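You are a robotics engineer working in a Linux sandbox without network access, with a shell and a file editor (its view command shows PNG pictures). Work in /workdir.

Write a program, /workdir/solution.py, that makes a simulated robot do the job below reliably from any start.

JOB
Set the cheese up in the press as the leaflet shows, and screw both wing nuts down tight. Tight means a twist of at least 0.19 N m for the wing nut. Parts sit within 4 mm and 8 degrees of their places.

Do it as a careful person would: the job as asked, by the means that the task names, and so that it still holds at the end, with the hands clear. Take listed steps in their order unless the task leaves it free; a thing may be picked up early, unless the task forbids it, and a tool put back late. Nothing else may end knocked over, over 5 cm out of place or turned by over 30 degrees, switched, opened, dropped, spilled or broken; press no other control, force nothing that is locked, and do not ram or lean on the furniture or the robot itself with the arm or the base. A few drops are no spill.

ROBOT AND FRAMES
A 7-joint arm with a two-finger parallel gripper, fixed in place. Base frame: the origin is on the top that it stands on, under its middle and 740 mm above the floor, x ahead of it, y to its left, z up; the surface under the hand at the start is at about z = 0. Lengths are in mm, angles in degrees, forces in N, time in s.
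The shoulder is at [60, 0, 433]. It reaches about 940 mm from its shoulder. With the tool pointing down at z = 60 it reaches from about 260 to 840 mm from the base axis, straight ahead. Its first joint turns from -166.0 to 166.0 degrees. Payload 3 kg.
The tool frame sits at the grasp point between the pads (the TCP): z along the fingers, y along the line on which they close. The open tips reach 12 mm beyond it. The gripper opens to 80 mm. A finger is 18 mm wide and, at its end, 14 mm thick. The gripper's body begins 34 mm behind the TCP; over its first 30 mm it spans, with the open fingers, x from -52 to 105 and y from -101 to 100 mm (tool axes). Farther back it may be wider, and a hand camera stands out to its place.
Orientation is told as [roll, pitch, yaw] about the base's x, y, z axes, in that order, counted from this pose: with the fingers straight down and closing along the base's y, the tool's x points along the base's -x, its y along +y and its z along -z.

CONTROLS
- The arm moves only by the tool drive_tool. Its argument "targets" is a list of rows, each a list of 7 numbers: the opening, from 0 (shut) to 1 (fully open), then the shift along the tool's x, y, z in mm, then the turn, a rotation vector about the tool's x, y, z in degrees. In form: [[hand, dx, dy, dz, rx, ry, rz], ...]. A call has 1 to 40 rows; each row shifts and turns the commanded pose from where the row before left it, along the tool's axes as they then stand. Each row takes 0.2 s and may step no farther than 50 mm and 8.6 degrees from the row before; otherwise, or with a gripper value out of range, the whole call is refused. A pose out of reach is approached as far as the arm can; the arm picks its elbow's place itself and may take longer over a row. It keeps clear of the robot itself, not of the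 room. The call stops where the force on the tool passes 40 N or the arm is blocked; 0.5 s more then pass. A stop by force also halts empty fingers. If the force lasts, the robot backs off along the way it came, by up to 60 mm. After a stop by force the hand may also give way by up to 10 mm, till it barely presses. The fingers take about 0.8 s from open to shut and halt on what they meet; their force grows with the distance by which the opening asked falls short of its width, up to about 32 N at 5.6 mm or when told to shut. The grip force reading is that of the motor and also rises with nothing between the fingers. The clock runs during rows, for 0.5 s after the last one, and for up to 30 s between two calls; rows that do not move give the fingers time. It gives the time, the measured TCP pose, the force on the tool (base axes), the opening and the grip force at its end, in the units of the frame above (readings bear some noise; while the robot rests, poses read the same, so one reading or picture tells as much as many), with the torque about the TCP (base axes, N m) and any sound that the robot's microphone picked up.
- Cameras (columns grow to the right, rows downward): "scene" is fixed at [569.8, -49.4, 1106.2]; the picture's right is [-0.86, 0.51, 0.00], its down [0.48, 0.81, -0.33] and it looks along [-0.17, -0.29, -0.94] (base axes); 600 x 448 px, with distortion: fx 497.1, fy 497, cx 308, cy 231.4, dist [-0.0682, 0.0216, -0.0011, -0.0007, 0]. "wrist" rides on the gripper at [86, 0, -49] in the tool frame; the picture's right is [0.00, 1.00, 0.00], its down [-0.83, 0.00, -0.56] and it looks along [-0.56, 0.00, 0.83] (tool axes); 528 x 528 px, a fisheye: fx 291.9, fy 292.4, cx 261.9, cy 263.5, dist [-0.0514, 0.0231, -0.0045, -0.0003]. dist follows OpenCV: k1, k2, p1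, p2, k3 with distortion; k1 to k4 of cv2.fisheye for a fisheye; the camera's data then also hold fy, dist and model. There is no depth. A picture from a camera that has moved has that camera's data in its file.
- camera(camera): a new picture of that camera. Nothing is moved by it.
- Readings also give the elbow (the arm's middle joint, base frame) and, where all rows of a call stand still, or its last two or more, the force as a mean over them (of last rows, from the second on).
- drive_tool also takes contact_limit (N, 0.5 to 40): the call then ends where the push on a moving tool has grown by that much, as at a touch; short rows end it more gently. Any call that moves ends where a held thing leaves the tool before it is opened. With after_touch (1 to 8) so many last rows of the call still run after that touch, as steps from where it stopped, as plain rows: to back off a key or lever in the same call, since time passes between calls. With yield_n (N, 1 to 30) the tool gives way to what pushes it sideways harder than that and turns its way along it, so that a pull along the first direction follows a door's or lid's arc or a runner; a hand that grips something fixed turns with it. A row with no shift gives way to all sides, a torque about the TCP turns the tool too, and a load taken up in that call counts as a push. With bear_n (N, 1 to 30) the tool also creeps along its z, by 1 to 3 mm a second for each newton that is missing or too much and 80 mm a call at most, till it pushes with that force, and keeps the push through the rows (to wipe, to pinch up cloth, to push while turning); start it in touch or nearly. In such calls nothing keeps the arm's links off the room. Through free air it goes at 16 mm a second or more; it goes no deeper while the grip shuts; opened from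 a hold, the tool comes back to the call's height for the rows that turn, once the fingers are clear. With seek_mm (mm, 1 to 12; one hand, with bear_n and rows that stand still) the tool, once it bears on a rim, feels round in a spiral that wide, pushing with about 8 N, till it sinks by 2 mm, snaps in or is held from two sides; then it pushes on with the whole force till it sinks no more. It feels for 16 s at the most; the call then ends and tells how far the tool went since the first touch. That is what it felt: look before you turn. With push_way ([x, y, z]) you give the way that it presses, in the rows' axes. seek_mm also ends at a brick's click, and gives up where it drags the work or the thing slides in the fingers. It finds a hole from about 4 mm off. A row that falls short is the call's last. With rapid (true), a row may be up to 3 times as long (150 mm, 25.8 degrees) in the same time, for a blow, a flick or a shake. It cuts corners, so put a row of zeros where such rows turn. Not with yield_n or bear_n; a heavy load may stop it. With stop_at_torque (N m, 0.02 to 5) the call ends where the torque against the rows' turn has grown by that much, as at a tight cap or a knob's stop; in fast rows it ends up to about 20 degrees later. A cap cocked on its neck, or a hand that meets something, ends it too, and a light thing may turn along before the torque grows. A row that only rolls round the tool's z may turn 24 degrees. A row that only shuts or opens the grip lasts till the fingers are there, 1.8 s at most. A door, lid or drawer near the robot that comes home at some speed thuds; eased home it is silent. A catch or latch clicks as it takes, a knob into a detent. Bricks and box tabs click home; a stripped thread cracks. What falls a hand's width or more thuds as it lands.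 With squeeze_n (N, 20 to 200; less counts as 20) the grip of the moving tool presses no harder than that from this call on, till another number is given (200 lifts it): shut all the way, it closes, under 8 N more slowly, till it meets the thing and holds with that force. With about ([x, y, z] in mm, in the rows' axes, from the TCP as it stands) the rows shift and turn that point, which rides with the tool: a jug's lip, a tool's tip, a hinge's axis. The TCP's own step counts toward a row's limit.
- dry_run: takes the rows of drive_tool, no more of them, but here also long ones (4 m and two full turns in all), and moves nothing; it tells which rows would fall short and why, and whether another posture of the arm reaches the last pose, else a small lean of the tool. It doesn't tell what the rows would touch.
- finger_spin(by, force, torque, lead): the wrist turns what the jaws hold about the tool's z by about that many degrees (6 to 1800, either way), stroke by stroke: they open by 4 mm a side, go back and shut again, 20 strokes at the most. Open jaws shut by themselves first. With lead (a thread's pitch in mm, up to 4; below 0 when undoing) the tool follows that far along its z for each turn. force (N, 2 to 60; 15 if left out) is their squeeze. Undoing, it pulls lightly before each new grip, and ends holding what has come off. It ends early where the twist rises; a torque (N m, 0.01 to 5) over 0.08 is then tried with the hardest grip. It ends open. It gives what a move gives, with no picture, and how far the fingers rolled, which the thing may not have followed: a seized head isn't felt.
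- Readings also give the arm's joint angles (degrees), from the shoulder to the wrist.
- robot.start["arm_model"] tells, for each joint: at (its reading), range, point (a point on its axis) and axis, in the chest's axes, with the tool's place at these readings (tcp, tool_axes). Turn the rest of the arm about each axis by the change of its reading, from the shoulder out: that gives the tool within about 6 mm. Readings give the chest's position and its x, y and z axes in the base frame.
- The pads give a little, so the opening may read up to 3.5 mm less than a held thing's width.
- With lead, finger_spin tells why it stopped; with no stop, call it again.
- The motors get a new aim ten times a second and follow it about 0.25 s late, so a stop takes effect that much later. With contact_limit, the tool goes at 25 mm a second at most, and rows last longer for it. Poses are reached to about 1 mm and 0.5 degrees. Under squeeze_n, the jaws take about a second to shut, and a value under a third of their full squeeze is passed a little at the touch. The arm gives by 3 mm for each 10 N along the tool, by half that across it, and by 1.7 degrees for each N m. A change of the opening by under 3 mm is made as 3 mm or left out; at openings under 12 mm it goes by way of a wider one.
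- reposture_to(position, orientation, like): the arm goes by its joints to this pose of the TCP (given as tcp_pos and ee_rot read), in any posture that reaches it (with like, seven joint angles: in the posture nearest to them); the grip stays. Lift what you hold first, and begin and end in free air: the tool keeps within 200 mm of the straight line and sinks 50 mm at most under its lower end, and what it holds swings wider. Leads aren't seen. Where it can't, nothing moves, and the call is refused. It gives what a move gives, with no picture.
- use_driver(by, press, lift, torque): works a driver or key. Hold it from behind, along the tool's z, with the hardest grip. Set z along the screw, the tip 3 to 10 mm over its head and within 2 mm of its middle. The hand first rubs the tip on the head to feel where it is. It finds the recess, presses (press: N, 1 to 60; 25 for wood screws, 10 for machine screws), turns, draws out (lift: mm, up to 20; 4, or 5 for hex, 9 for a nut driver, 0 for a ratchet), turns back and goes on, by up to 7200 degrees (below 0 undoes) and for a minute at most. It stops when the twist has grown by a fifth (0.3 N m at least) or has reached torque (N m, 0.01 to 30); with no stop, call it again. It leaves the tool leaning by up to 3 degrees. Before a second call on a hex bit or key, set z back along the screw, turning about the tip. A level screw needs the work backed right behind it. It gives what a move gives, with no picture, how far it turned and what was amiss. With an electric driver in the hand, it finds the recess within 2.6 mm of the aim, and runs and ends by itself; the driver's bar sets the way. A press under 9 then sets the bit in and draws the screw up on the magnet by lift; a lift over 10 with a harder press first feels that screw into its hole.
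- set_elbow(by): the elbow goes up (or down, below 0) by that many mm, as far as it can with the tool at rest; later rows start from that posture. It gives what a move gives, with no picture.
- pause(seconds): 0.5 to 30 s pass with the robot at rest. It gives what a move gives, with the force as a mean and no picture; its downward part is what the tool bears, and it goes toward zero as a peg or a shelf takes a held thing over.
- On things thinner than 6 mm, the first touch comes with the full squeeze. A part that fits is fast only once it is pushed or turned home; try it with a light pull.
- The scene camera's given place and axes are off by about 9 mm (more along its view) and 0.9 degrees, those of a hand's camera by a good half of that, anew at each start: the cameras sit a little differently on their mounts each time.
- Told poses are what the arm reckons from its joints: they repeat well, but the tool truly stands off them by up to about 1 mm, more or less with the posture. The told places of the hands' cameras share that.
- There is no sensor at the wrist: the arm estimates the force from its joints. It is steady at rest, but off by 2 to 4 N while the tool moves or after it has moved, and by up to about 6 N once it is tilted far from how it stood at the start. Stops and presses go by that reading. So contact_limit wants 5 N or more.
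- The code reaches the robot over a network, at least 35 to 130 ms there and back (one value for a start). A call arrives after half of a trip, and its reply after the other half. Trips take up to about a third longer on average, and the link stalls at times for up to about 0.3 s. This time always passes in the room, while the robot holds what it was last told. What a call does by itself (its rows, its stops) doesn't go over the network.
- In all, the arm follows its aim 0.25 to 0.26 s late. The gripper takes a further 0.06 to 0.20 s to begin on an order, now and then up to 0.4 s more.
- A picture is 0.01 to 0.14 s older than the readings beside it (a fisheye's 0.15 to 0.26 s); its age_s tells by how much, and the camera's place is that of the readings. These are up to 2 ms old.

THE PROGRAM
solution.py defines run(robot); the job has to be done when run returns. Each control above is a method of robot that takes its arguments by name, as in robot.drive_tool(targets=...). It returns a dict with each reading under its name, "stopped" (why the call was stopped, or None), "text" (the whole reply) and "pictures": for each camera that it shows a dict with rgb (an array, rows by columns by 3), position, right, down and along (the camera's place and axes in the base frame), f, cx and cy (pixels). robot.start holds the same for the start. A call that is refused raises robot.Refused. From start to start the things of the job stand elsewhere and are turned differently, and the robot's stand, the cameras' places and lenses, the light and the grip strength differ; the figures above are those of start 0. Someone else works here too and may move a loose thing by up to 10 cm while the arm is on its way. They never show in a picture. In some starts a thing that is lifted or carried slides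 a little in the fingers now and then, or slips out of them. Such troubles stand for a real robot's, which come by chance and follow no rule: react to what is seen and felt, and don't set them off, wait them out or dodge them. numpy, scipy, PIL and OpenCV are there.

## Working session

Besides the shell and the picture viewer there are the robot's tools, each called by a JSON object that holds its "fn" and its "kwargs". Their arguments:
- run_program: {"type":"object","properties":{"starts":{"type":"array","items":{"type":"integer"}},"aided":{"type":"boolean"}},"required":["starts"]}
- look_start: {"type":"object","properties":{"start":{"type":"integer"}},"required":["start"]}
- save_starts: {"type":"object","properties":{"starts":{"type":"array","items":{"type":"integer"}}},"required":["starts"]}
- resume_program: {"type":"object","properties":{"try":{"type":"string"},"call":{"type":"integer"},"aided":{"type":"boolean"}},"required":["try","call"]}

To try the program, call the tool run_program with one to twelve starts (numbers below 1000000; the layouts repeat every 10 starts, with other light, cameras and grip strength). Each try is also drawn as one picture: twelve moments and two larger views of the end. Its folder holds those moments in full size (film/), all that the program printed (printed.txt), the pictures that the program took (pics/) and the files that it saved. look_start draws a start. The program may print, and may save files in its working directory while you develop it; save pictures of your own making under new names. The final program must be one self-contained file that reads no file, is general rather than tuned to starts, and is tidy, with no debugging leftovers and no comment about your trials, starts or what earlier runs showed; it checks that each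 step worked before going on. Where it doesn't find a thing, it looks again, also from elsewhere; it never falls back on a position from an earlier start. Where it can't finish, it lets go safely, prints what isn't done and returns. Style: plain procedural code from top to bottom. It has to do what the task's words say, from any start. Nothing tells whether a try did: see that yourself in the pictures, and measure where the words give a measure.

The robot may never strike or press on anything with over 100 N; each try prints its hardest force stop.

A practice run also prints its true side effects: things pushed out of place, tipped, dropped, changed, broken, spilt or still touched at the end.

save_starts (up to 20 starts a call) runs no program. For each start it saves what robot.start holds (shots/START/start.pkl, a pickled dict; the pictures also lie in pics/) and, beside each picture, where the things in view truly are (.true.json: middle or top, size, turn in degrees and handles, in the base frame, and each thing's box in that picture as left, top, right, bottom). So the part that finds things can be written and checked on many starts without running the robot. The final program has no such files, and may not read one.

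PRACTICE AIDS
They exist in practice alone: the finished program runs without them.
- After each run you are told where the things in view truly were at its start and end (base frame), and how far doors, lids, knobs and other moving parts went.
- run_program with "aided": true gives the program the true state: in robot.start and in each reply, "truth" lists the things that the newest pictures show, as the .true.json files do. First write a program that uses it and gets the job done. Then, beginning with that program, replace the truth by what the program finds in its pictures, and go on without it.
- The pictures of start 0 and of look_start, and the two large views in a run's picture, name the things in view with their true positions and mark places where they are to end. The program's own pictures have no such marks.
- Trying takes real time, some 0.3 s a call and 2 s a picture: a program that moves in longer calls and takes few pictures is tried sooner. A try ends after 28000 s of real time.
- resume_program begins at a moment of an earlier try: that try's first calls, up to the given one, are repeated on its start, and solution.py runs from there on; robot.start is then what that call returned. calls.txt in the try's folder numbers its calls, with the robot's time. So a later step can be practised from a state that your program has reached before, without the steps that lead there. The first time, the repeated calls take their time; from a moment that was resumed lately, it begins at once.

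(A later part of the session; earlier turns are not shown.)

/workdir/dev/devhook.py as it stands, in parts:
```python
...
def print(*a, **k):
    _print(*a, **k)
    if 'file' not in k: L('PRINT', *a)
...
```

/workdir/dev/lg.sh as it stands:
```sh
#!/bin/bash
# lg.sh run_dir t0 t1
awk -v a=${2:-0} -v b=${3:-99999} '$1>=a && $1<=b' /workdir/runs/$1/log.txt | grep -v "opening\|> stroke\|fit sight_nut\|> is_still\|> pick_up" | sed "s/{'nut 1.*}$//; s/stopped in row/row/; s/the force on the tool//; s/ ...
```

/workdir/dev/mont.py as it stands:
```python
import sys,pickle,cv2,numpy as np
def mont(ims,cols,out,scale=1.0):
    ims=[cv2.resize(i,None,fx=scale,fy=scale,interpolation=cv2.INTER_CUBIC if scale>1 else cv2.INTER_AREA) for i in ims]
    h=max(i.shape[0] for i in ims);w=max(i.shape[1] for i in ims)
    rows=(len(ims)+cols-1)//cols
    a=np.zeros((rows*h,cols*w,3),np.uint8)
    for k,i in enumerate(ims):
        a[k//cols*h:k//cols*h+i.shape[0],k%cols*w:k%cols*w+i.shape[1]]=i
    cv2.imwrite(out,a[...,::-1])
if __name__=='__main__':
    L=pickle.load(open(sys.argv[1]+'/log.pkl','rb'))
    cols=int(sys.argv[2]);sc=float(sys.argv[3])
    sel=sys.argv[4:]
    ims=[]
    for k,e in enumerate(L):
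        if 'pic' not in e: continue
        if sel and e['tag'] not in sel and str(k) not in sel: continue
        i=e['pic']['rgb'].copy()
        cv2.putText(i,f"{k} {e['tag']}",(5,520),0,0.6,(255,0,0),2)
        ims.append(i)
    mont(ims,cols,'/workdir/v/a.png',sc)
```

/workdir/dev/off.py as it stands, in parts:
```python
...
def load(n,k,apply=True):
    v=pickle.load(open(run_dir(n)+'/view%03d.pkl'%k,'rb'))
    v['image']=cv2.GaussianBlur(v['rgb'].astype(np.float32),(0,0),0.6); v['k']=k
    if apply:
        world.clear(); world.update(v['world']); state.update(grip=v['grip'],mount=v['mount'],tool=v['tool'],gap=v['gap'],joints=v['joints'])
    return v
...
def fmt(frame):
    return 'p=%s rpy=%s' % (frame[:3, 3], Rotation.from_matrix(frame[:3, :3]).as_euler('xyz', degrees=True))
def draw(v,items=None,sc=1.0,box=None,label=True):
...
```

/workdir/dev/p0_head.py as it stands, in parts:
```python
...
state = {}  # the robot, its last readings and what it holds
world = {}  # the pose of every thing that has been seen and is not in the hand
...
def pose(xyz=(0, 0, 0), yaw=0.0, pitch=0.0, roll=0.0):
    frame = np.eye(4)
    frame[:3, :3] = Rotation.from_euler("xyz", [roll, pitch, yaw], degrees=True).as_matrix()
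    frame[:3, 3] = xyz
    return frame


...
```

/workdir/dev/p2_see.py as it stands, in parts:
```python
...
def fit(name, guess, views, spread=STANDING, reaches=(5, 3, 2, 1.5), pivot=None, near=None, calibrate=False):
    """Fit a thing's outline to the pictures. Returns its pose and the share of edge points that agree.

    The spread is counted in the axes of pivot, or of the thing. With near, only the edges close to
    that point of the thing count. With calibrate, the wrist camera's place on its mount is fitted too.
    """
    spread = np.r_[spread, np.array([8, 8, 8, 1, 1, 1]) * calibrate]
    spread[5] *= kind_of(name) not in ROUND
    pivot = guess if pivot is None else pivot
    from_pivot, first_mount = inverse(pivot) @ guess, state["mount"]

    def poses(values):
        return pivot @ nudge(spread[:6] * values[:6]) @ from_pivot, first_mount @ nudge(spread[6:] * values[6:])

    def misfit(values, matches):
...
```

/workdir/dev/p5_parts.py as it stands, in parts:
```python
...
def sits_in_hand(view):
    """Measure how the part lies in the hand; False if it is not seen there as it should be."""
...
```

{"fn": "run_program", "kwargs": {"starts": [53,54,55,56,57,58,59,60]}}

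```text
start 53: the program ran to its end; ended at 858 s after 526 calls; force stops 0; side effects: none; picture: runs/023_start53/film.png
truly, at the start (base frame, mm): press base middle [431.0, -332.0, 110.0], turned 131.0 degrees; whey pan middle [568.0, -569.0, 10.0], turned 154.0 degrees; cheese mould middle [666.0, -304.0, 43.0], turned 132.0 degrees; wooden follower middle [739.0, -449.0, 30.0], turned 139.0 degrees; press bar middle [171.0, -186.0, 12.0], turned 108.0 degrees; press spring middle [340.0, -95.0, 28.0], turned 146.0 degrees; press spring middle [274.0, -50.0, 28.0], turned 146.0 degrees; wing nut middle [380.0, -44.0, 24.0], turned 146.0 degrees; wing nut middle [306.0, 7.0, 24.0], turned 146.0 degrees; peg board middle [324.0, -48.0, 10.0], turned 146.0 degrees
truly, at the end (base frame, mm): press base middle [432.0, -332.0, 110.0], turned 131.0 degrees; whey pan middle [433.0, -330.0, 42.0], turned 91.0 degrees; cheese mould middle [436.0, -331.0, 78.0], turned 174.0 degrees; wooden follower middle [435.0, -331.0, 118.0], turned 120.0 degrees; press bar middle [434.0, -332.0, 160.0], turned 131.0 degrees; press spring middle [367.0, -256.0, 190.0], turned 83.0 degrees; press spring middle [498.0, -406.0, 190.0], turned 157.0 degrees; wing nut middle [366.0, -256.0, 223.0], turned -55.0 degrees; wing nut middle [497.0, -407.0, 223.0], turned -58.0 degrees; leaflet middle [393.0, -727.0, 133.0], turned 134.0 degrees
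Mishap: the fingers met something above the pan.
Mishap: the mould is not seen in its place.
The cheese is set up in the press and both wing nuts are tight.

start 54: the program ran to its end; ended at 825 s after 520 calls; force stops 0; side effects: none; picture: runs/023_start54/film.png
truly, at the start (base frame, mm): press base middle [347.0, -440.0, 110.0], turned 126.0 degrees; whey pan middle [524.0, -646.0, 10.0], turned 122.0 degrees; cheese mould middle [594.0, -377.0, 43.0], turned 127.0 degrees; wooden follower middle [700.0, -557.0, 30.0], turned 119.0 degrees; press bar middle [90.0, -274.0, 12.0], turned 145.0 degrees; press spring middle [285.0, -176.0, 28.0], turned 153.0 degrees; press spring middle [214.0, -139.0, 28.0], turned 153.0 degrees; wing nut middle [319.0, -120.0, 24.0], turned 153.0 degrees; wing nut middle [239.0, -79.0, 24.0], turned 153.0 degrees; small farm cheese middle [-148.0, -361.0, 22.0], turned 135.0 degrees
truly, at the end (base frame, mm): press base middle [346.0, -440.0, 110.0], turned 126.0 degrees; whey pan middle [346.0, -440.0, 42.0], turned 67.0 degrees; cheese mould middle [346.0, -440.0, 78.0], turned 117.0 degrees; wooden follower middle [346.0, -441.0, 118.0], turned 109.0 degrees; press bar middle [347.0, -439.0, 160.0], turned -54.0 degrees; press spring middle [407.0, -519.0, 190.0], turned 128.0 degrees; press spring middle [288.0, -358.0, 190.0], turned 157.0 degrees; wing nut middle [405.0, -520.0, 223.0], turned -72.0 degrees; wing nut middle [287.0, -359.0, 223.0], turned -72.0 degrees; leaflet middle [379.0, -849.0, 133.0], turned 128.0 degrees
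Mishap: the fingers met something above the mould.
The cheese is set up in the press and both wing nuts are tight.

start 55: the program ran to its end; ended at 769 s after 493 calls; force stops 0; side effects: none; picture: runs/023_start55/film.png
truly, at the start (base frame, mm): press base middle [563.0, -152.0, 110.0], turned -178.0 degrees; whey pan middle [784.0, -169.0, 10.0], turned 177.0 degrees; cheese mould middle [670.0, 44.0, 43.0], turned -177.0 degrees; wooden follower middle [876.0, 12.0, 30.0], turned 170.0 degrees; press bar middle [219.0, -184.0, 12.0], turned -175.0 degrees; press spring middle [359.0, -9.0, 28.0], turned -165.0 degrees; press spring middle [282.0, -30.0, 28.0], turned -165.0 degrees; wing nut middle [347.0, 55.0, 24.0], turned -165.0 degrees; wing nut middle [260.0, 32.0, 24.0], turned -165.0 degrees; peg board middle [313.0, 10.0, 10.0], turned -165.0 degrees
truly, at the end (base frame, mm): press base middle [564.0, -153.0, 110.0], turned -178.0 degrees; whey pan middle [564.0, -152.0, 42.0], turned -168.0 degrees; cheese mould middle [563.0, -154.0, 78.0], turned -175.0 degrees; wooden follower middle [564.0, -153.0, 118.0], turned 83.0 degrees; press bar middle [564.0, -152.0, 160.0], turned 2.0 degrees; press spring middle [463.0, -156.0, 190.0], turned -149.0 degrees; press spring middle [663.0, -148.0, 190.0], turned -164.0 degrees; wing nut middle [664.0, -149.0, 223.0], turned -29.0 degrees; leaflet middle [805.0, -447.0, 133.0], turned -179.0 degrees
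The cheese is set up in the press and both wing nuts are tight.

start 56: the program ran to its end; ended at 815 s after 508 calls; force stops 0; side effects: none; picture: runs/023_start56/film.png
truly, at the start (base frame, mm): press base middle [547.0, -128.0, 110.0], turned -174.0 degrees; whey pan middle [817.0, -141.0, 10.0], turned -145.0 degrees; cheese mould middle [665.0, 85.0, 43.0], turned -151.0 degrees; wooden follower middle [850.0, 38.0, 30.0], turned 161.0 degrees; press bar middle [216.0, -175.0, 12.0], turned 162.0 degrees; press spring middle [366.0, 69.0, 28.0], turned -176.0 degrees; press spring middle [287.0, 63.0, 28.0], turned -176.0 degrees; wing nut middle [367.0, 134.0, 24.0], turned -176.0 degrees; wing nut middle [277.0, 127.0, 24.0], turned -176.0 degrees; small farm cheese middle [150.0, -410.0, 22.0], turned 180.0 degrees; leaflet middle [719.0, -402.0, 133.0], turned 180.0 degrees
truly, at the end (base frame, mm): press base middle [546.0, -128.0, 110.0], turned -175.0 degrees; whey pan middle [547.0, -126.0, 42.0], turned -169.0 degrees; cheese mould middle [547.0, -127.0, 78.0], turned -175.0 degrees; wooden follower middle [547.0, -127.0, 118.0], turned 137.0 degrees; press bar middle [548.0, -128.0, 160.0], turned 5.0 degrees; press spring middle [447.0, -138.0, 190.0], turned 113.0 degrees; press spring middle [646.0, -118.0, 190.0], turned -141.0 degrees; wing nut middle [646.0, -118.0, 223.0], turned -27.0 degrees; leaflet middle [719.0, -402.0, 133.0], turned 180.0 degrees
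The cheese is set up in the press and both wing nuts are tight.

start 57: the program ran to its end; ended at 838 s after 507 calls; force stops 2, the hardest at 40 N; side effects: none; picture: runs/023_start57/film.png
truly, at the start (base frame, mm): press base middle [541.0, -78.0, 110.0], turned -178.0 degrees; whey pan middle [813.0, -90.0, 10.0], turned 159.0 degrees; cheese mould middle [683.0, 132.0, 43.0], turned -170.0 degrees; wooden follower middle [899.0, 144.0, 30.0], turned 180.0 degrees; press bar middle [249.0, -173.0, 12.0], turned -177.0 degrees; press spring middle [387.0, 94.0, 28.0], turned -180.0 degrees; press spring middle [307.0, 94.0, 28.0], turned -180.0 degrees; wing nut middle [392.0, 159.0, 24.0], turned -180.0 degrees; wing nut middle [302.0, 159.0, 24.0], turned -180.0 degrees; small farm cheese middle [150.0, -360.0, 22.0], turned 180.0 degrees; small farm cheese middle [20.0, -330.0, 22.0], turned 180.0 degrees
truly, at the end (base frame, mm): press base middle [541.0, -78.0, 110.0], turned -178.0 degrees; whey pan middle [541.0, -78.0, 42.0], turned 159.0 degrees; cheese mould middle [542.0, -78.0, 78.0], turned -169.0 degrees; wooden follower middle [542.0, -78.0, 118.0], turned -163.0 degrees; press bar middle [541.0, -79.0, 160.0], turned 2.0 degrees; press spring middle [441.0, -82.0, 190.0], turned -176.0 degrees; press spring middle [640.0, -75.0, 190.0], turned 78.0 degrees; wing nut middle [641.0, -75.0, 223.0], turned -24.0 degrees; leaflet middle [815.0, -314.0, 133.0], turned -179.0 degrees
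Mishap: the hand did not get to its place (stopped in row 1: the force on the tool passed its limit at 40 N (the readings are from after the stop); the commanded pose is now the measured one).
Mishap: the spring missed its rod.
The cheese is set up in the press and both wing nuts are tight.

start 58: the program ran to its end; ended at 1436 s after 837 calls; force stops 0; side effects: none; picture: runs/023_start58/film.png
truly, at the start (base frame, mm): press base middle [568.0, 49.0, 110.0], turned 178.0 degrees; whey pan middle [805.0, 27.0, 10.0], turned -172.0 degrees; cheese mould middle [695.0, 235.0, 43.0], turned 159.0 degrees; wooden follower middle [888.0, 230.0, 30.0], turned -168.0 degrees; press bar middle [246.0, -97.0, 12.0], turned 170.0 degrees; press spring middle [328.0, 147.0, 28.0], turned -157.0 degrees; press spring middle [255.0, 116.0, 28.0], turned -157.0 degrees; wing nut middle [307.0, 209.0, 24.0], turned -157.0 degrees; wing nut middle [224.0, 173.0, 24.0], turned -157.0 degrees; peg board middle [280.0, 159.0, 10.0], turned -157.0 degrees
truly, at the end (base frame, mm): press base middle [568.0, 49.0, 110.0], turned 178.0 degrees; whey pan middle [805.0, 27.0, 10.0], turned -172.0 degrees; cheese mould middle [695.0, 235.0, 43.0], turned 159.0 degrees; wooden follower middle [888.0, 230.0, 30.0], turned -168.0 degrees; press bar middle [246.0, -97.0, 12.0], turned 170.0 degrees; press spring middle [328.0, 147.0, 28.0], turned -157.0 degrees; press spring middle [255.0, 116.0, 28.0], turned -157.0 degrees; wing nut middle [307.0, 209.0, 24.0], turned -157.0 degrees; wing nut middle [224.0, 173.0, 24.0], turned -157.0 degrees; peg board middle [280.0, 159.0, 10.0], turned -157.0 degrees
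Mishap: the pan was not found.
Mishap: the pan was not found.
Mishap: the pan was not found.
Mishap: the pan was not found.
Mishap: the pan was not found.
Mishap: the pan was not found.
Mishap: the pan was not found.
Stopped: the pan could not be put in its place. Not done: the whey pan between the pins; the mould in the pan; the follower on the curd; the bar over the rods; the first spring on its rod; the second spring on its rod; the first wing nut on its rod; the second wing nut on its rod; one wing nut tight; the other wing nut tight.

start 59: the program ran to its end; ended at 818 s after 513 calls; force stops 0; side effects: none; picture: runs/023_start59/film.png
truly, at the start (base frame, mm): press base middle [541.0, -59.0, 110.0], turned -178.0 degrees; whey pan middle [761.0, -46.0, 10.0], turned 177.0 degrees; cheese mould middle [714.0, 143.0, 43.0], turned 172.0 degrees; wooden follower middle [908.0, -30.0, 30.0], turned 170.0 degrees; press bar middle [228.0, -166.0, 12.0], turned 170.0 degrees; press spring middle [341.0, 23.0, 28.0], turned -170.0 degrees; press spring middle [262.0, 9.0, 28.0], turned -170.0 degrees; wing nut middle [335.0, 88.0, 24.0], turned -170.0 degrees; wing nut middle [246.0, 72.0, 24.0], turned -170.0 degrees; peg board middle [296.0, 46.0, 10.0], turned -170.0 degrees
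truly, at the end (base frame, mm): press base middle [542.0, -58.0, 110.0], turned -178.0 degrees; whey pan middle [544.0, -58.0, 42.0], turned -62.0 degrees; cheese mould middle [543.0, -58.0, 78.0], turned -173.0 degrees; wooden follower middle [542.0, -59.0, 118.0], turned 112.0 degrees; press bar middle [544.0, -58.0, 160.0], turned 2.0 degrees; press spring middle [443.0, -60.0, 190.0], turned -152.0 degrees; press spring middle [642.0, -54.0, 190.0], turned -99.0 degrees; wing nut middle [442.0, -61.0, 223.0], turned -24.0 degrees; wing nut middle [642.0, -55.0, 223.0], turned 160.0 degrees; leaflet middle [745.0, -271.0, 133.0], turned -177.0 degrees
The cheese is set up in the press and both wing nuts are tight.

start 60: the program ran to its end; ended at 828 s after 501 calls; force stops 0; side effects: none; picture: runs/023_start60/film.png
truly, at the start (base frame, mm): press base middle [350.0, -434.0, 110.0], turned 138.0 degrees; whey pan middle [513.0, -597.0, 10.0], turned 135.0 degrees; cheese mould middle [595.0, -418.0, 43.0], turned 157.0 degrees; wooden follower middle [725.0, -504.0, 30.0], turned 139.0 degrees; press bar middle [54.0, -272.0, 12.0], turned 149.0 degrees; press spring middle [266.0, -186.0, 28.0], turned 127.0 degrees; press spring middle [217.0, -123.0, 28.0], turned 127.0 degrees; wing nut middle [320.0, -151.0, 24.0], turned 127.0 degrees; wing nut middle [266.0, -79.0, 24.0], turned 127.0 degrees; peg board middle [265.0, -136.0, 10.0], turned 127.0 degrees; leaflet middle [327.0, -760.0, 133.0], turned 129.0 degrees
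truly, at the end (base frame, mm): press base middle [350.0, -433.0, 110.0], turned 138.0 degrees; whey pan middle [350.0, -434.0, 42.0], turned 152.0 degrees; cheese mould middle [350.0, -434.0, 78.0], turned 160.0 degrees; wooden follower middle [351.0, -435.0, 118.0], turned 127.0 degrees; press bar middle [350.0, -432.0, 160.0], turned 138.0 degrees; press spring middle [275.0, -366.0, 190.0], turned 160.0 degrees; press spring middle [425.0, -500.0, 190.0], turned 114.0 degrees; wing nut middle [276.0, -366.0, 223.0], turned -75.0 degrees; wing nut middle [424.0, -500.0, 223.0], turned -69.0 degrees; leaflet middle [327.0, -760.0, 133.0], turned 129.0 degrees
The cheese is set up in the press and both wing nuts are tight.
```

```bash
cd /workdir/dev; ./lg.sh 023_start58 0 110 200 | grep -v "travelled"; echo; ./lg.sh 023_start53 50 220 220 | grep -v "look_round"
```

```text
 0.0 find press 700 p=[568.6 53.6 0. ] rpy=[ 0. 0. 177.3] 0.68 0.46 
 0.0 find press 700 p=[194.2 419.2 0. ] rpy=[ 0. 0. -1.1] 0.46 
 4.2 swing off [ 6. 0.7 -0. 132.3 0. 47.1 -0. ] [ 16.2 0.5 -10.1 132.4 0. 46.8 0.1]
 5.2 look 0 find_press p=[568.7 53.4 340.2] rpy=[-0.2 -0.2 6. ] gap 80.0
 5.2 find press 400 p=[568.3 54.6 0. ] rpy=[ 0. 0. 177.1] 0.89 0.34 0.42 
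 8.1 look 1 circle_press p=[584.1 96.1 319.6] rpy=[-0.1 -0.2 6. ] gap 80.0
 12.0 look 2 circle_press p=[608.2 58.7 299.8] rpy=[ 0. 0.1 -78.9] gap 80.0
 17.8 swing off [ 8.5 0. -0. 142. -0. 37.9 -87.6] [ 0.9 0. 7.7 141.9 0.1 38.2 -87.8]
 18.8 look 3 circle_press p=[526.9 70.2 289.9] rpy=[ 0.1 -0.1 96.1] gap 80.0
 22.8 look 4 circle_press p=[500.8 27.4 289.9] rpy=[ 0.1 -0.1 176.1] gap 80.0
 22.8 fit find_press press p=[567.5 48.7 0. ] rpy=[ 0. 0. -13.6] 0.66 change p=[-0.5 -5.9 0. ] rpy=[ 0. 0. -10.7] 
 22.8 find mould 600 p=[727.8 206.2 0. ] rpy=[0. 0. 0.] 0.58 0.3 0.26 0.3 0.27 
 22.8 find follower 600 p=[916.5 163.7 0. ] rpy=[0. 0. 0.] 0.74 
 22.8 find pan 600 p=[795.5 -19.9 0. ] rpy=[0. 0. 0.] 0.72 
 22.8 find bar 600 p=[221.7 -32.3 0. ] rpy=[ 0. 0. 157.9] 0.58 
 22.8 find board 600 p=[305.6 211.3 0. ] rpy=[ 0. 0. 11.8] 0.51 0.38 
 22.8 find leaflet 600 p=[ 822.9 -256. 0. ] rpy=[ 0. 0. 175.2] 0.69 0.37 0.41 
 22.8 find cheese 1 400 p=[ 95.3 -169.9 0. ] rpy=[0. 0. 0.] 0.5 0.54 0.36 0.0 
 22.8 find cheese 2 400 NONE 0.0 
 22.8 > search_board 
 43.2 look 5 look_round p=[306. 211.2 209.6] rpy=[ 0. 0. 40.7] gap 80.0
 47.2 look 6 look_round p=[306. 211.2 209.6] rpy=[ 0.2 -0.1 125.5] gap 80.0
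 51.2 look 7 look_round p=[305.6 211. 209.8] rpy=[ -0.2 0. -149.5] gap 80.0
 51.2 find board 250 NONE 0.39 0.24 0.22 0.22 
 58.6 look 8 look_round p=[281.2 224.6 210. ] rpy=[ 0. -0.1 45.5] gap 80.0
 62.7 look 9 look_round p=[281.2 224.9 209.8] rpy=[ 0.2 -0.2 130.2] gap 80.0
 66.7 look 10 look_round p=[280.6 224.7 209.9] rpy=[ 0.2 0.1 -144.5] gap 80.0
 66.7 find board 250 NONE 0.46 0.29 
 75.6 look 11 look_round p=[ 319.9 -178.5 209.7] rpy=[ 0.1 -0.1 -34.4] gap 80.0
 79.6 look 12 look_round p=[ 319.7 -178.6 210.4] rpy=[-0.1 -0.2 50.3] gap 80.0
 83.5 look 13 look_round p=[ 319.9 -178.6 210. ] rpy=[ -0.2 0. 135.6] gap 80.0
 83.5 find board 250 NONE 
 83.5 > grip pan 
 93.8 look 14 is_still_there p=[829.3 38.3 105.7] rpy=[ -0.1 0. 150. ] gap 80.0
 93.8 find pan 140 p=[798.8 38.7 0. ] rpy=[0. 0. 0.] 0.74 0.09 0.21 
 93.8 > search_for pan 
 100.3 look 15 look_round p=[738.8 35.8 210.2] rpy=[-0.2 0.1 3.2] gap 80.0
 104.3 look 16 look_round p=[739.3 35.8 250.2] rpy=[-0.2 0.1 87.9] gap 80.0
 108.3 look 17 look_round p=[739.1 35.3 210.5] rpy=[ 0. 0. 172.9] gap 80.0
 108.3 find_fallen pan 180 NONE 0.37 0.34 0.32 0.33 0.31 0.29 0.35 0.37 0.37 0.25 0.28 0.23 0.35 0.37 0.37 0.16 0.15 0.15 

 50.7 travelled: p=[370.5, -54.9, 210.0] rot=[-0.1, 0.1, 74.9] F=[-0.8, 0.6, 1.1] gap=80.2 q=[-8, -9, -2, 171, -1, 18, -84] 
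 54.7 travelled: p=[370.6, -54.8, 209.8] rot=[0.1, 0.1, 160.1] F=[-0.7, 1.0, -0.2] gap=80.2 q=[-6, -9, -4, 171, -3, 17, -168] 
 55.8 find board 250 p=[325.1 -47.5 0. ] rpy=[ 0. 0. 145.9] 0.76 0.35 0.4 0.36 
 55.8 find spring 1 90 p=[274.3 -50. 10. ] rpy=[0. 0. 0.] 0.97 0.98 0.21 0.17 0.24 
 55.8 find spring 2 90 p=[340.8 -95.1 10. ] rpy=[0. 0. 0.] 0.98 0.2 0.17 
 55.8 find nut 1 90 p=[306.7 6.7 10. ] rpy=[ 0. 0. 145.9] 0.9 0.94 0.34 0.29 0.29 
 55.8 find nut 2 90 p=[381.6 -43.9 10. ] rpy=[ 0. 0. 145.7] 0.94 0.29 
 55.8 > grip pan 
 66.4 travelled: p=[619.5, -521.2, 106.4] rot=[-0.2, 0.0, 134.9] F=[0.1, 1.8, 0.5] gap=80.2 q=[-42, 66, -2, 61, 2, 52, -179] 
 67.5 look 8 is_still_there p=[ 619.4 -521.1 106.1] rpy=[ -0.1 0. 135. ] gap 80.2
 67.5 find pan 140 p=[ 568.4 -569.2 0. ] rpy=[0. 0. 0.] 0.8 0.24 0.19 0.14 
 72.5 drive feel_to 10 : p=[615.5, -521.5, 32.2] rot=[-0.2, 0.0, 135.0] F=[-0.3, 0.9, 2.4] gap=26.6 q=[-43, 77, -1, 53, 2, 50, -179] row 9: touch
 73.6 drive feel_to 4 : p=[616.1, -522.2, 32.4] rot=[0.2, 0.1, 135.0] F=[0.5, 1.0, 1.8] gap=26.6 q=[-42, 78, -1, 52, 1, 50, -178] row 3: touch
 73.6 PRINT Mishap: the fingers met something above the pan.
 73.6 > back_off 
 77.7 drive back_off 6 {'contact_limit': 20}: p=[615.7, -521.7, 91.7] rot=[0.3, 0.1, 135.0] F=[0.4, 0.0, 1.1] gap=27.0 q=[-43, 68, -1, 61, 1, 51, -178] 
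 77.7 > search_for pan 
 83.6 travelled: p=[512.9, -507.4, 210.3] rot=[0.1, -0.2, -48.1] F=[0.4, -0.9, 2.6] gap=27.0 q=[-47, 38, -1, 96, 1, 45, -1] 
 87.6 travelled: p=[513.2, -507.1, 209.4] rot=[0.0, -0.2, 36.8] F=[-0.9, -0.1, 1.6] gap=27.0 q=[-49, 38, 1, 96, 0, 45, -85] 
 91.6 travelled: p=[513.3, -507.5, 209.4] rot=[0.0, -0.1, 121.9] F=[-1.1, 0.4, -0.4] gap=27.0 q=[-48, 39, 0, 96, 0, 45, -170] 
 92.7 find_fallen pan 180 p=[ 628.9 -572.4 0.1] rpy=[ 0.2 -0.1 -0. ] 0.79 0.8 0.51 0.51 0.46 0.44 0.51 0.41 0.46 0.29 0.28 0.25 0.19 0.22 0.27 0.27 0.28 0.25 
 92.7 > grip pan 
 102.4 travelled: p=[629.0, -505.3, 105.8] rot=[-0.1, 0.1, -0.2] F=[-0.5, -1.1, 1.4] gap=27.0 q=[-41, 66, 0, 63, 0, 51, -41] 
 103.5 look 12 is_still_there p=[ 628.9 -505.4 106. ] rpy=[-0.1 0.1 -0.1] gap 27.0
 103.5 find pan 140 p=[ 627.8 -573.1 0. ] rpy=[0. 0. 0.] 0.79 0.19 0.09 0.16 
 108.4 drive feel_to 11 : p=[628.8, -506.7, 16.1] rot=[0.2, -0.2, -0.1] F=[-1.0, -0.8, 3.5] gap=26.6 q=[-42, 80, 0, 49, 1, 50, -42] 
 110.7 look 13 grip p=[ 628.5 -506.8 16.3] rpy=[-0.1 -0.2 0.4] gap 3.0
 110.7 fit_near sits_in_hand pan p=[ 627.3 -572.5 0.1] rpy=[-0.1 -3.4 0.4] 0.51 change p=[-0.5 0.7 0. ] rpy=[-0. -3.4 0. ] 
 110.7 fit_near sits_in_hand pan p=[ 627.3 -572.5 0.1] rpy=[-0.2 -3.3 0.4] 0.49 change p=[-0. -0. -0.] rpy=[-0.1 0. 0. ] 
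 116.0 > aim pan 
 122.5 travelled: p=[493.9, -305.1, 94.3] rot=[0.3, 3.0, -63.7] F=[-0.9, -0.1, 1.2] gap=3.0 q=[-37, 36, 1, 126, 2, 21, 26] 
 125.1 look 14 aim p=[ 492.8 -306.5 77.5] rpy=[ -0.3 3.2 -63.7] gap 3.0
 125.1 fit_near sits_in_hand pan p=[ 433.6 -333.4 57.2] rpy=[ 4. 3.5 -63.9] 0.93 change p=[ 0.5 0.7 -4.4] rpy=[ 4.4 3.4 -0.2] 
 125.1 fit_near sits_in_hand pan p=[ 433.6 -333.4 57.2] rpy=[ 4. 3.5 -63.9] 0.93 change p=[-0. -0. 0.] rpy=[ 0. -0. 0.] 
 125.1 fit check_press press p=[ 433.4 -333.5 0. ] rpy=[ 0. 0. -48.8] 0.82 change p=[ 1.4 -0.6 0. ] rpy=[ 0. 0. -0.1] 
 132.0 > lead_in pan 
 134.3 drive feel_to 8 : p=[492.5, -302.9, 48.4] rot=[-4.1, -0.5, -63.5] F=[-1.5, -0.4, 2.0] gap=3.0 q=[-29, 42, -5, 124, -1, 15, 32] row 8: touch
 137.3 > check_seat pan 
 138.4 look 15 check_seat p=[ 492. -303. 148.2] rpy=[ -4.6 -0.3 -63.4] gap 19.0
 138.4 fit check_press press p=[ 432.4 -332.1 0. ] rpy=[ 0. 0. -48.8] 0.97 change p=[-0.3 -0.3 0. ] rpy=[ 0. 0. -0.1] 
 138.4 fit_near check_seat pan p=[ 432.9 -331.1 31.8] rpy=[ 0.5 -0. -63.7] 0.69 change p=[-0.7 0.9 -0.2] rpy=[ 0.5 -0. -0. ] 
 138.4 > grip mould 
 141.1 travelled: p=[619.4, -315.9, 166.3] rot=[-0.2, -0.1, -75.0] F=[-1.2, 1.8, -0.6] gap=19.0 q=[-28, 38, -1, 106, 1, 37, 45] 
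 142.2 look 16 is_still_there p=[ 619.2 -316.1 166.2] rpy=[ -0.1 -0.2 -74.9] gap 19.0
 142.2 find mould 140 p=[ 667. -303.5 0. ] rpy=[0. 0. 0.] 0.63 0.22 0.2 0.13 0.23 
 147.5 drive feel_to 11 : p=[617.9, -317.6, 75.8] rot=[-0.2, 0.0, -74.9] F=[0.3, 0.0, 1.5] gap=27.7 q=[-28, 49, -1, 101, 2, 30, 44] 
 149.7 look 17 grip p=[ 617.7 -317.6 75.8] rpy=[ 0. 0. -75.5] gap 3.8
 149.7 fit_near sits_in_hand mould p=[ 666.8 -303.3 1.1] rpy=[ 0.4 -0.4 -75.5] 0.71 change p=[-0.3 -0.2 1.1] rpy=[ 0.4 -0.4 -0. ] 
 154.0 > aim mould 
 158.6 travelled: p=[406.5, -375.6, 162.0] rot=[-0.6, 0.4, -33.7] F=[-0.3, 0.0, -3.9] gap=3.8 q=[-47, 23, 0, 134, -1, 23, -12] 
 160.5 look 18 aim p=[ 406.6 -374.8 146.9] rpy=[ 0.1 0.3 -33.7] gap 3.8
 160.5 fit_near sits_in_hand mould p=[ 432.4 -332. 71.7] rpy=[ -0.3 -0. -33.7] 0.75 change p=[-0.3 -1.3 -0.6] rpy=[-0.8 0. 0. ] 
 160.5 fit check_press press p=[ 430.9 -332.4 0. ] rpy=[ 0. 0. -48.8] 0.79 change p=[-1.1 -1.7 0. ] rpy=[ 0. 0. -0.] 
 166.3 > lead_in mould 
 169.0 drive feel_to 10 : p=[407.5, -374.4, 111.8] rot=[0.5, 0.2, -33.7] F=[0.1, 0.1, -1.4] gap=3.8 q=[-48, 31, 0, 132, 1, 17, -14] row 10: touch
 171.8 > check_seat mould 
 172.9 look 19 check_seat p=[ 408.4 -374.8 212. ] rpy=[ 0.5 0.6 -33.7] gap 19.8
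 172.9 fit check_press press p=[ 431.8 -332.3 0. ] rpy=[ 0. 0. -48.6] 0.79 change p=[-0.6 -1. 0. ] rpy=[0. 0. 0.1] 
 172.9 fit_near check_seat mould p=[ 438.1 -332.5 36.8] rpy=[ 0.9 -3.2 -33.7] 0.72 change p=[5.4 3.4 0.8] rpy=[ 0.9 -3.2 -0. ] 
 172.9 PRINT Mishap: the mould is not seen in its place.
 172.9 > back_off 
 177.9 drive back_off 7 {'contact_limit': 20}: p=[408.1, -374.1, 272.1] rot=[0.6, 0.6, -33.6] F=[-0.1, 0.7, -0.6] gap=19.8 q=[-47, 8, 0, 134, 1, 38, -14] 
 177.9 > search_for mould 
 179.1 travelled: p=[433.3, -330.9, 209.3] rot=[0.0, 0.0, -41.7] F=[-0.6, 0.2, 1.8] gap=19.8 q=[-42, 15, 0, 138, 0, 28, 0] 
 183.1 travelled: p=[433.9, -331.7, 210.2] rot=[0.1, -0.2, 43.6] F=[-0.6, 0.0, 1.6] gap=19.8 q=[-42, 15, 1, 138, 0, 28, -85] 
 187.1 travelled: p=[433.8, -331.5, 209.8] rot=[-0.1, 0.0, 128.6] F=[1.4, -1.2, -0.7] gap=19.8 q=[-42, 15, 1, 138, 0, 28, -170] 
 188.1 find_fallen mould 180 p=[ 436.2 -332.1 36.6] rpy=[-0.1 -0.2 0. ] 0.77 0.46 0.39 0.35 0.33 0.37 0.35 0.35 0.34 0.39 0.37 0.32 0.78 0.37 0.31 0.52 0.41 0.29 
 188.1 > grip follower 
 199.0 travelled: p=[726.6, -431.9, 135.5] rot=[0.1, 14.9, 135.1] F=[-0.5, -0.2, 1.7] gap=19.8 q=[-31, 62, -2, 70, -3, 33, -165] 
 200.1 look 23 is_still_there p=[ 726.4 -431.9 135.2] rpy=[ 0. 15. 135.] gap 19.8
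 200.1 find follower 140 p=[ 739.8 -449.8 0. ] rpy=[0. 0. 0.] 0.86 0.1 0.14 0.1 0.08 
 205.5 drive feel_to 11 : p=[739.7, -449.4, 47.8] rot=[0.0, 15.0, 135.0] F=[0.6, 1.6, 1.6] gap=59.7 q=[-33, 82, -1, 47, -4, 37, -165] 
 206.7 > set_aside 
 210.2 > set_down 28.50000000000005 
 212.7 drive feel_to 10 : p=[680.2, -449.6, 47.6] rot=[0.1, 15.0, 135.0] F=[-0.5, -0.6, 3.8] gap=37.6 q=[-36, 68, 0, 73, -5, 24, -166] row 8: touch
 213.9 drive feel_to 4 : p=[680.2, -449.6, 47.6] rot=[0.1, 15.0, 135.0] F=[-0.6, -0.3, 3.7] gap=37.6 q=[-36, 68, 0, 73, -5, 24, -166] row 3: touch
 216.9 > grip follower 
 219.3 travelled: p=[680.4, -449.2, 137.4] rot=[0.3, -0.1, 104.8] F=[-0.5, 0.3, 1.2] gap=53.6 q=[-36, 63, 0, 63, 0, 54, -140] 
```

```bash
cd /workdir/dev; python3 - <<'E'
from off import *
d='/workdir/runs/023_start53'
ims=[]
v=load(d,17); sits_in_hand(v); print(state['grip'][1][:3,3]); ims.append(draw(v,sc=1.2))
v=load(d,18); print(state['grip'][1][:3,3]); sits_in_hand(v); print(state['grip'][1][:3,3]); ims.append(draw(v,sc=1.2))
v=load(d,19); world['mould']=pose((436,-331.5,36)); ims.append(draw(v,sc=1.2))
v=load(d,20); world['mould']=pose((436,-331.5,36)); ims.append(draw(v,sc=1.2))
mont(ims,2,'/workdir/v/a.png')
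print(fmt(state['mount']))
E
awk '$1>=160 && $1<=173' ../runs/023_start53/log.txt | cut -c1-200
```

```text
[ 1.57 51.07 74.68]
[ 1.57 51.07 74.68]
[ 1.89 49.75 75.29]
p=[-0.65 -4.4  -8.89] rpy=[-0.02  0.73 -0.42]
 160.5 look 18 aim p=[ 406.6 -374.8  146.9] rpy=[  0.1   0.3 -33.7] gap 3.8
 160.5   fit_near sits_in_hand mould p=[ 432.4 -332.    71.7] rpy=[ -0.3  -0.  -33.7] 0.75 change p=[-0.3 -1.3 -0.6] rpy=[-0.8  0.   0. ] 
 160.5   fit check_press press  p=[ 430.9 -332.4    0. ] rpy=[  0.    0.  -48.8] 0.79 change p=[-1.1 -1.7  0. ] rpy=[ 0.  0. -0.] 
 166.3 > lead_in mould {'nut 1': 240.0, 'nut 2': 240.0}
 169.0    drive feel_to 10 {'contact_limit': 7.0}: p=[407.5, -374.4, 111.8] rot=[0.5, 0.2, -33.7] F=[0.1, 0.1, -1.4] T=[-0.39, 0.04, -0.13] gap=3.8 q=[-48, 31, 0, 132, 1, 17, -14] stopped in row 10: t
 170.0    opening 20: p=[407.6, -374.5, 111.9] rot=[0.5, 0.1, -33.7] F=[-0.2, -0.6, 1.3] T=[-0.13, -0.01, -0.16] gap=19.8 q=[-48, 31, 0, 132, 1, 17, -14] 
 171.8 > check_seat mould {'nut 1': 240.0, 'nut 2': 240.0}
 172.9 look 19 check_seat p=[ 408.4 -374.8  212. ] rpy=[  0.5   0.6 -33.7] gap 19.8
 172.9   fit check_press press  p=[ 431.8 -332.3    0. ] rpy=[  0.    0.  -48.6] 0.79 change p=[-0.6 -1.   0. ] rpy=[0.  0.  0.1] 
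 172.9   fit_near check_seat mould p=[ 438.1 -332.5   36.8] rpy=[  0.9  -3.2 -33.7] 0.72 change p=[5.4 3.4 0.8] rpy=[ 0.9 -3.2 -0. ] 
 172.9 PRINT Mishap: the mould is not seen in its place.
 172.9 > back_off {'nut 1': 240.0, 'nut 2': 240.0}
```

View /workdir/v/a.png

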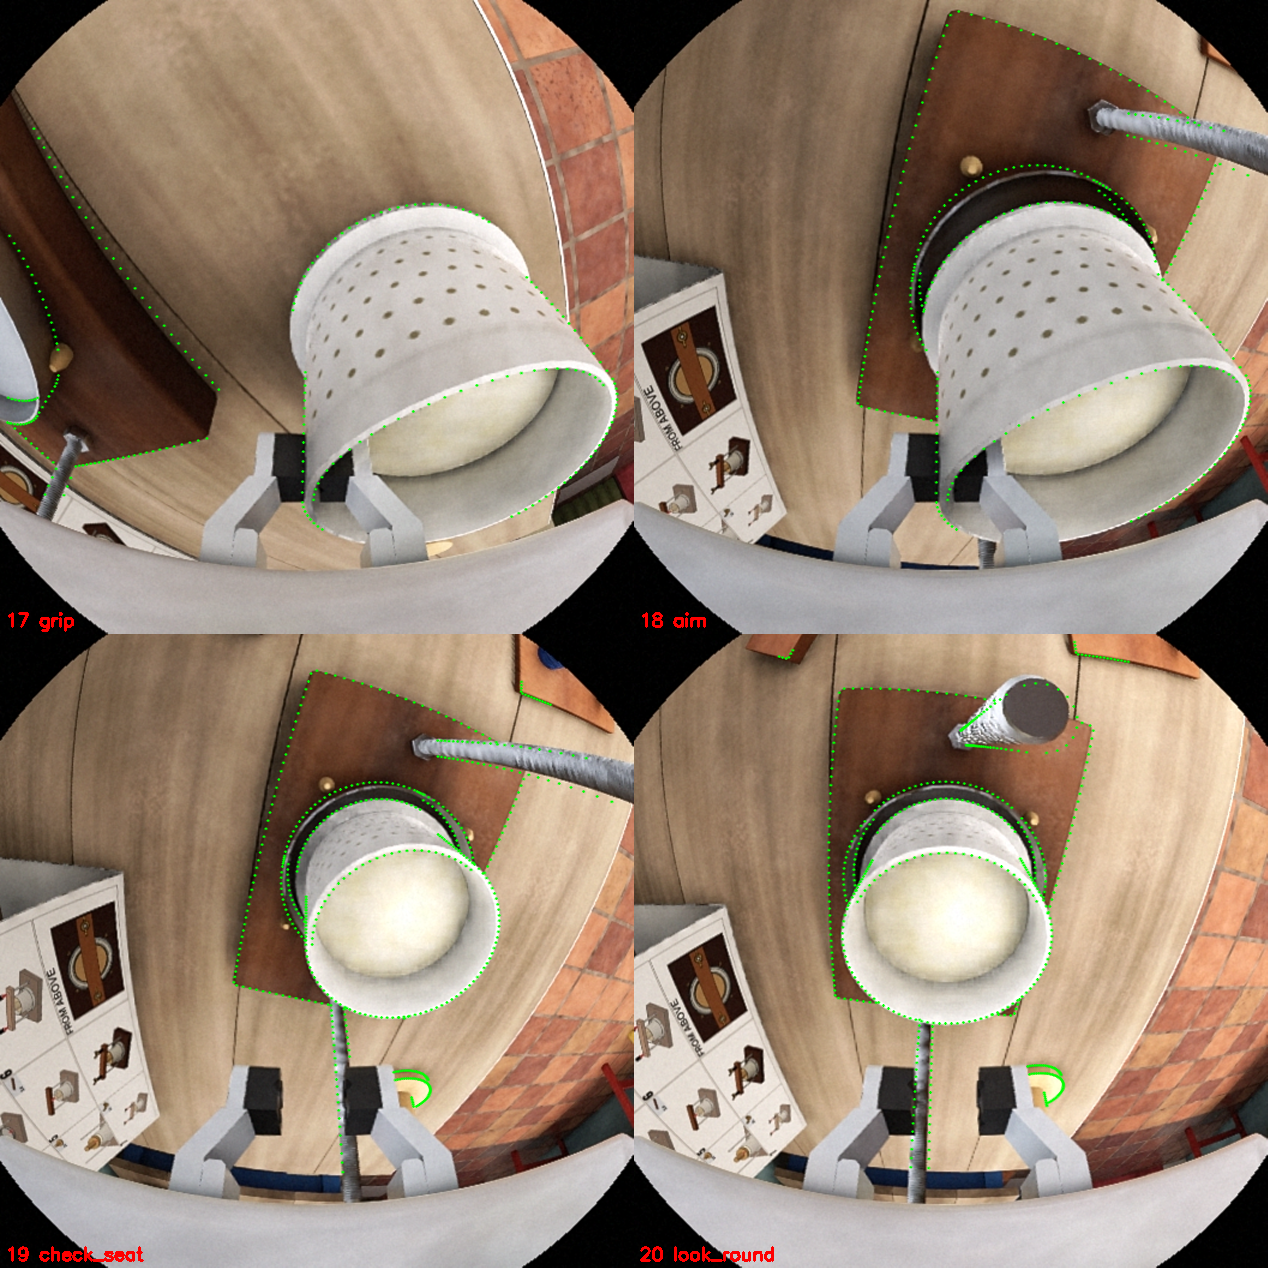

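```bash
cd /workdir/dev; cat > t22.py <<'E'
from off import *
def calib(d,verbose=False):
    V=[load(d,k) for k in range(5)]
    views=[v for v in V if v['tag']=='circle_press']
    load(d,views[0]['k']); state['mount']=np.eye(4); g=world['press']
    out=[]
    for n in range(1,7) if verbose else (6,):
        state['mount']=np.eye(4); world['press']=g
        f,s=fit('press',g,views,reaches=(12,8,5,3,2,1.5)[:n],calibrate=True)
        print(d[-11:],n,fmt(f),'%.2f'%s,'mount',fmt(state['mount']))
if __name__=='__main__':
    calib('/workdir/runs/023_start58',True)
    for d in sorted(glob.glob('/workdir/runs/02[0-3]_*')): calib(d)
E
python3 t22.py
```

```text
023_start58 1 p=[568.4   49.76   0.  ] rpy=[ 0.   0.  -9.1] 0.38 mount p=[5.27 1.43 3.03] rpy=[-0.26 -3.93  4.66]
023_start58 2 p=[567.33  48.63   0.  ] rpy=[  0.    0.  -11.9] 0.49 mount p=[6.37 3.73 2.45] rpy=[-0.48 -5.38  7.29]
023_start58 3 p=[567.04  48.55   0.  ] rpy=[  0.     0.   -13.11] 0.56 mount p=[6.97 5.1  2.49] rpy=[-0.55 -5.99  8.47]
023_start58 4 p=[567.23  48.62   0.  ] rpy=[  0.     0.   -13.39] 0.62 mount p=[6.64 5.49 2.66] rpy=[-0.53 -6.08  8.78]
023_start58 5 p=[567.43  48.68   0.  ] rpy=[  0.     0.   -13.52] 0.66 mount p=[6.47 5.67 2.96] rpy=[-0.49 -6.14  8.88]
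023_start58 6 p=[567.5  48.7   0. ] rpy=[  0.     0.   -13.57] 0.66 mount p=[6.49 5.8  3.16] rpy=[-0.46 -6.19  8.92]
020_start21 6 p=[ 352.68 -414.75    0.  ] rpy=[  0.     0.   -43.23] 0.86 mount p=[ 2.68 -1.91  0.22] rpy=[ 0.08 -0.38  0.29]
020_start22 6 p=[547.2  -69.91   0.  ] rpy=[ 0.    0.   -9.84] 0.78 mount p=[ 3.63 -1.05 -5.24] rpy=[ 0.21 -0.25 -0.56]
020_start23 6 p=[ 430.73 -331.86    0.  ] rpy=[  0.     0.   -49.08] 0.86 mount p=[2.34 1.66 4.3 ] rpy=[ 0.16 -0.31  0.43]
020_start24 6 p=[ 347.6  -440.22    0.  ] rpy=[  0.     0.   -53.62] 0.85 mount p=[ 5.13 -3.3  12.95] rpy=[-0.46 -0.11  0.21]
020_start25 6 p=[ 563.56 -152.39    0.  ] rpy=[0.   0.   2.16] 0.90 mount p=[ 1.33  2.52 -4.45] rpy=[-1.02  0.02  0.06]
020_start26 6 p=[ 545.95 -127.44    0.  ] rpy=[0.   0.   5.63] 0.88 mount p=[-0.61  1.77  8.46] rpy=[-0.54 -0.67  0.58]
021_start30 6 p=[ 350.   -433.93    0.  ] rpy=[  0.     0.   -41.91] 0.87 mount p=[ 0.2  -1.17 -7.12] rpy=[-0.19  0.07  0.53]
021_start31 6 p=[ 352.63 -415.46    0.  ] rpy=[  0.     0.   -42.86] 0.86 mount p=[0.26 4.75 0.43] rpy=[-0.52  0.16  0.19]
021_start32 6 p=[547.04 -68.67   0.  ] rpy=[ 0.   0.  -9.7] 0.82 mount p=[-2.46 -1.33 -3.05] rpy=[-0.42  0.2  -0.28]
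021_start33 6 p=[ 431.37 -332.29    0.  ] rpy=[  0.    0.  -49.5] 0.75 mount p=[ 3.65  0.91 -1.36] rpy=[-0.19 -0.1  -0.23]
021_start37 6 p=[541.04 -78.74   0.  ] rpy=[0.   0.   2.07] 0.88 mount p=[-0.54 -0.27  3.95] rpy=[ 0.25 -0.22  0.28]
021_start38 6 p=[567.88  48.15   0.  ] rpy=[ 0.    0.   -2.47] 0.87 mount p=[ 2.87  3.46 -1.99] rpy=[-0.03  0.35  0.63]
022_start40 6 p=[ 350.72 -433.62    0.  ] rpy=[  0.     0.   -41.38] 0.86 mount p=[-0.47 -6.59 -1.67] rpy=[-0.4  -0.04 -0.58]
022_start41 6 p=[ 353.34 -415.94    0.  ] rpy=[  0.     0.   -42.65] 0.81 mount p=[ 0.74 -5.62  9.48] rpy=[ 0.08  0.11 -0.43]
022_start42 6 p=[546.05 -69.71   0.  ] rpy=[ 0.    0.   -9.42] 0.87 mount p=[-0.78 -3.95 -4.99] rpy=[ 0.68  0.45 -0.11]
023_start53 6 p=[ 432.9  -332.08    0.  ] rpy=[  0.     0.   -48.74] 0.80 mount p=[-0.65 -4.4  -8.89] rpy=[-0.02  0.73 -0.42]
023_start54 6 p=[ 347.26 -439.87    0.  ] rpy=[  0.     0.   -53.87] 0.87 mount p=[-0.03  2.82  4.25] rpy=[-0.74 -0.37  0.36]
023_start55 6 p=[ 564.2  -152.05    0.  ] rpy=[0.   0.   2.68] 0.90 mount p=[-4.62  1.4  -3.04] rpy=[-0.08  0.53 -0.1 ]
023_start56 6 p=[ 545.81 -126.88    0.  ] rpy=[0.   0.   5.94] 0.88 mount p=[ 4.05  1.72 -2.05] rpy=[-0.07  0.15 -0.21]
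023_start57 6 p=[541.57 -79.03   0.  ] rpy=[0.   0.   2.09] 0.86 mount p=[ 0.71 -3.66 -1.26] rpy=[ 0.11  0.13 -0.59]
023_start58 6 p=[567.5  48.7   0. ] rpy=[  0.     0.   -13.57] 0.66 mount p=[6.49 5.8  3.16] rpy=[-0.46 -6.19  8.92]
023_start59 6 p=[541.71 -59.04   0.  ] rpy=[0.   0.   1.79] 0.83 mount p=[ 0.91  6.03 -9.73] rpy=[-0.03 -0.26  0.64]
023_start60 6 p=[ 350.42 -433.81    0.  ] rpy=[  0.    0.  -41.9] 0.88 mount p=[-1.74  0.09  8.36] rpy=[-0.38  0.69 -0.04]
```

```bash
cd /workdir/dev; sed -i 's/np.array(\[8, 8, 8, 1, 1, 1\]) \* calibrate/np.array([8, 8, 8, 1, 1, 0]) * calibrate/' p2_see.py; cat > t22.py <<'E'
from off import *
rng=np.random.default_rng(0)
def calib(d):
    V=[load(d,k) for k in range(5)]
    views=[v for v in V if v['tag']=='circle_press']
    load(d,views[0]['k']); state['mount']=np.eye(4); g=world['press']
    out=[]
    for reaches in ((12,8,5,3,2,1.5),(8,8,5,5,3,2,1.5),(16,12,8,8,5,5,3,3,2,1.5),(12,8,5,3,2,1.5)*2):
        state['mount']=np.eye(4); world['press']=g
        f,s=fit('press',g,views,reaches=reaches,calibrate=True)
        out.append('%.2f'%s)
    print(d[-11:],fmt(f),*out,'mount',fmt(state['mount']))
if __name__=='__main__':
    for d in sorted(glob.glob('/workdir/runs/02[0-3]_*')): calib(d)
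E
python3 t22.py
```

```text
020_start21 p=[ 352.77 -414.73    0.  ] rpy=[  0.     0.   -42.88] 0.87 0.86 0.86 0.86 mount p=[ 2.51 -2.08  0.23] rpy=[ 0.09 -0.22 -0.  ]
020_start22 p=[547.1  -70.01   0.  ] rpy=[  0.     0.   -10.52] 0.78 0.78 0.78 0.78 mount p=[ 3.96 -0.66 -5.21] rpy=[ 0.21 -0.55 -0.  ]
020_start23 p=[ 430.85 -331.81    0.  ] rpy=[  0.     0.   -48.55] 0.86 0.86 0.86 0.85 mount p=[2.2  1.5  4.32] rpy=[ 0.19 -0.1  -0.  ]
020_start24 p=[ 347.69 -440.18    0.  ] rpy=[  0.     0.   -53.38] 0.85 0.45 0.85 0.85 mount p=[ 4.96 -3.56 12.91] rpy=[-0.48  0.01 -0.  ]
020_start25 p=[ 563.57 -152.36    0.  ] rpy=[0.   0.   2.23] 0.90 0.90 0.90 0.90 mount p=[ 1.29  2.48 -4.47] rpy=[-1.02  0.05 -0.  ]
020_start26 p=[ 546.03 -127.24    0.  ] rpy=[0.  0.  6.3] 0.87 0.87 0.87 0.87 mount p=[-0.79  1.62  8.39] rpy=[-0.49 -0.37  0.  ]
021_start30 p=[ 350.11 -433.85    0.  ] rpy=[  0.     0.   -41.28] 0.85 0.85 0.85 0.85 mount p=[-0.04 -1.21 -7.08] rpy=[-0.13  0.35 -0.  ]
021_start31 p=[ 352.7  -415.42    0.  ] rpy=[  0.     0.   -42.65] 0.86 0.86 0.86 0.86 mount p=[0.16 4.61 0.43] rpy=[-0.51  0.27 -0.  ]
021_start32 p=[546.99 -68.73   0.  ] rpy=[  0.     0.   -10.06] 0.82 0.81 0.82 0.81 mount p=[-2.1  -1.02 -3.  ] rpy=[-0.4   0.01 -0.  ]
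021_start33 p=[ 431.3  -332.32    0.  ] rpy=[  0.     0.   -49.77] 0.75 0.76 0.76 0.76 mount p=[ 3.81  1.11 -1.36] rpy=[-0.18 -0.23  0.  ]
021_start37 p=[541.09 -78.69   0.  ] rpy=[0.   0.   2.41] 0.88 0.88 0.88 0.88 mount p=[-0.65 -0.46  3.95] rpy=[ 0.26 -0.08 -0.  ]
021_start38 p=[567.84  48.35   0.  ] rpy=[ 0.    0.   -1.69] 0.85 0.85 0.85 0.84 mount p=[ 2.66  3.26 -1.91] rpy=[0.02 0.68 0.  ]
022_start40 p=[ 350.57 -433.69    0.  ] rpy=[  0.     0.   -42.07] 0.86 0.86 0.86 0.86 mount p=[ 0.02 -6.37 -1.68] rpy=[-0.43 -0.38  0.  ]
022_start41 p=[ 353.32 -415.92    0.  ] rpy=[  0.     0.   -43.16] 0.81 0.80 0.81 0.81 mount p=[ 1.4  -5.26  9.67] rpy=[ 0.1  -0.18 -0.  ]
022_start42 p=[546.04 -69.72   0.  ] rpy=[ 0.    0.   -9.56] 0.86 0.86 0.86 0.86 mount p=[-0.7  -3.9  -4.98] rpy=[0.68 0.39 0.  ]
023_start53 p=[ 432.78 -332.1     0.  ] rpy=[  0.     0.   -49.24] 0.80 0.80 0.80 0.79 mount p=[-0.24 -4.15 -8.79] rpy=[-0.03  0.48 -0.  ]
023_start54 p=[ 347.45 -439.86    0.  ] rpy=[  0.     0.   -53.47] 0.87 0.88 0.88 0.88 mount p=[-0.2   2.39  4.22] rpy=[-0.76 -0.18  0.  ]
023_start55 p=[ 564.16 -152.07    0.  ] rpy=[0.   0.   2.57] 0.90 0.90 0.90 0.90 mount p=[-4.59  1.49 -3.03] rpy=[-0.07  0.48 -0.  ]
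023_start56 p=[ 545.79 -126.94    0.  ] rpy=[0.   0.   5.68] 0.88 0.88 0.88 0.88 mount p=[ 4.23  1.9  -2.01] rpy=[-0.07  0.02 -0.  ]
023_start57 p=[541.47 -79.12   0.  ] rpy=[0.   0.   1.38] 0.85 0.85 0.85 0.85 mount p=[ 0.95 -3.2  -1.31] rpy=[ 0.11 -0.17 -0.  ]
023_start58 p=[569.02  47.95   0.  ] rpy=[ 0.    0.   -2.93] 0.85 0.85 0.86 0.86 mount p=[-5.67 -2.1  -1.95] rpy=[-0.41 -0.26  0.  ]
023_start59 p=[541.8  -58.85   0.  ] rpy=[0.   0.   2.55] 0.82 0.82 0.82 0.82 mount p=[ 0.67  5.37 -9.66] rpy=[-0.05  0.07 -0.  ]
023_start60 p=[ 350.4  -433.81    0.  ] rpy=[  0.     0.   -41.95] 0.88 0.88 0.88 0.88 mount p=[-1.71  0.12  8.36] rpy=[-0.38  0.66 -0.  ]
```

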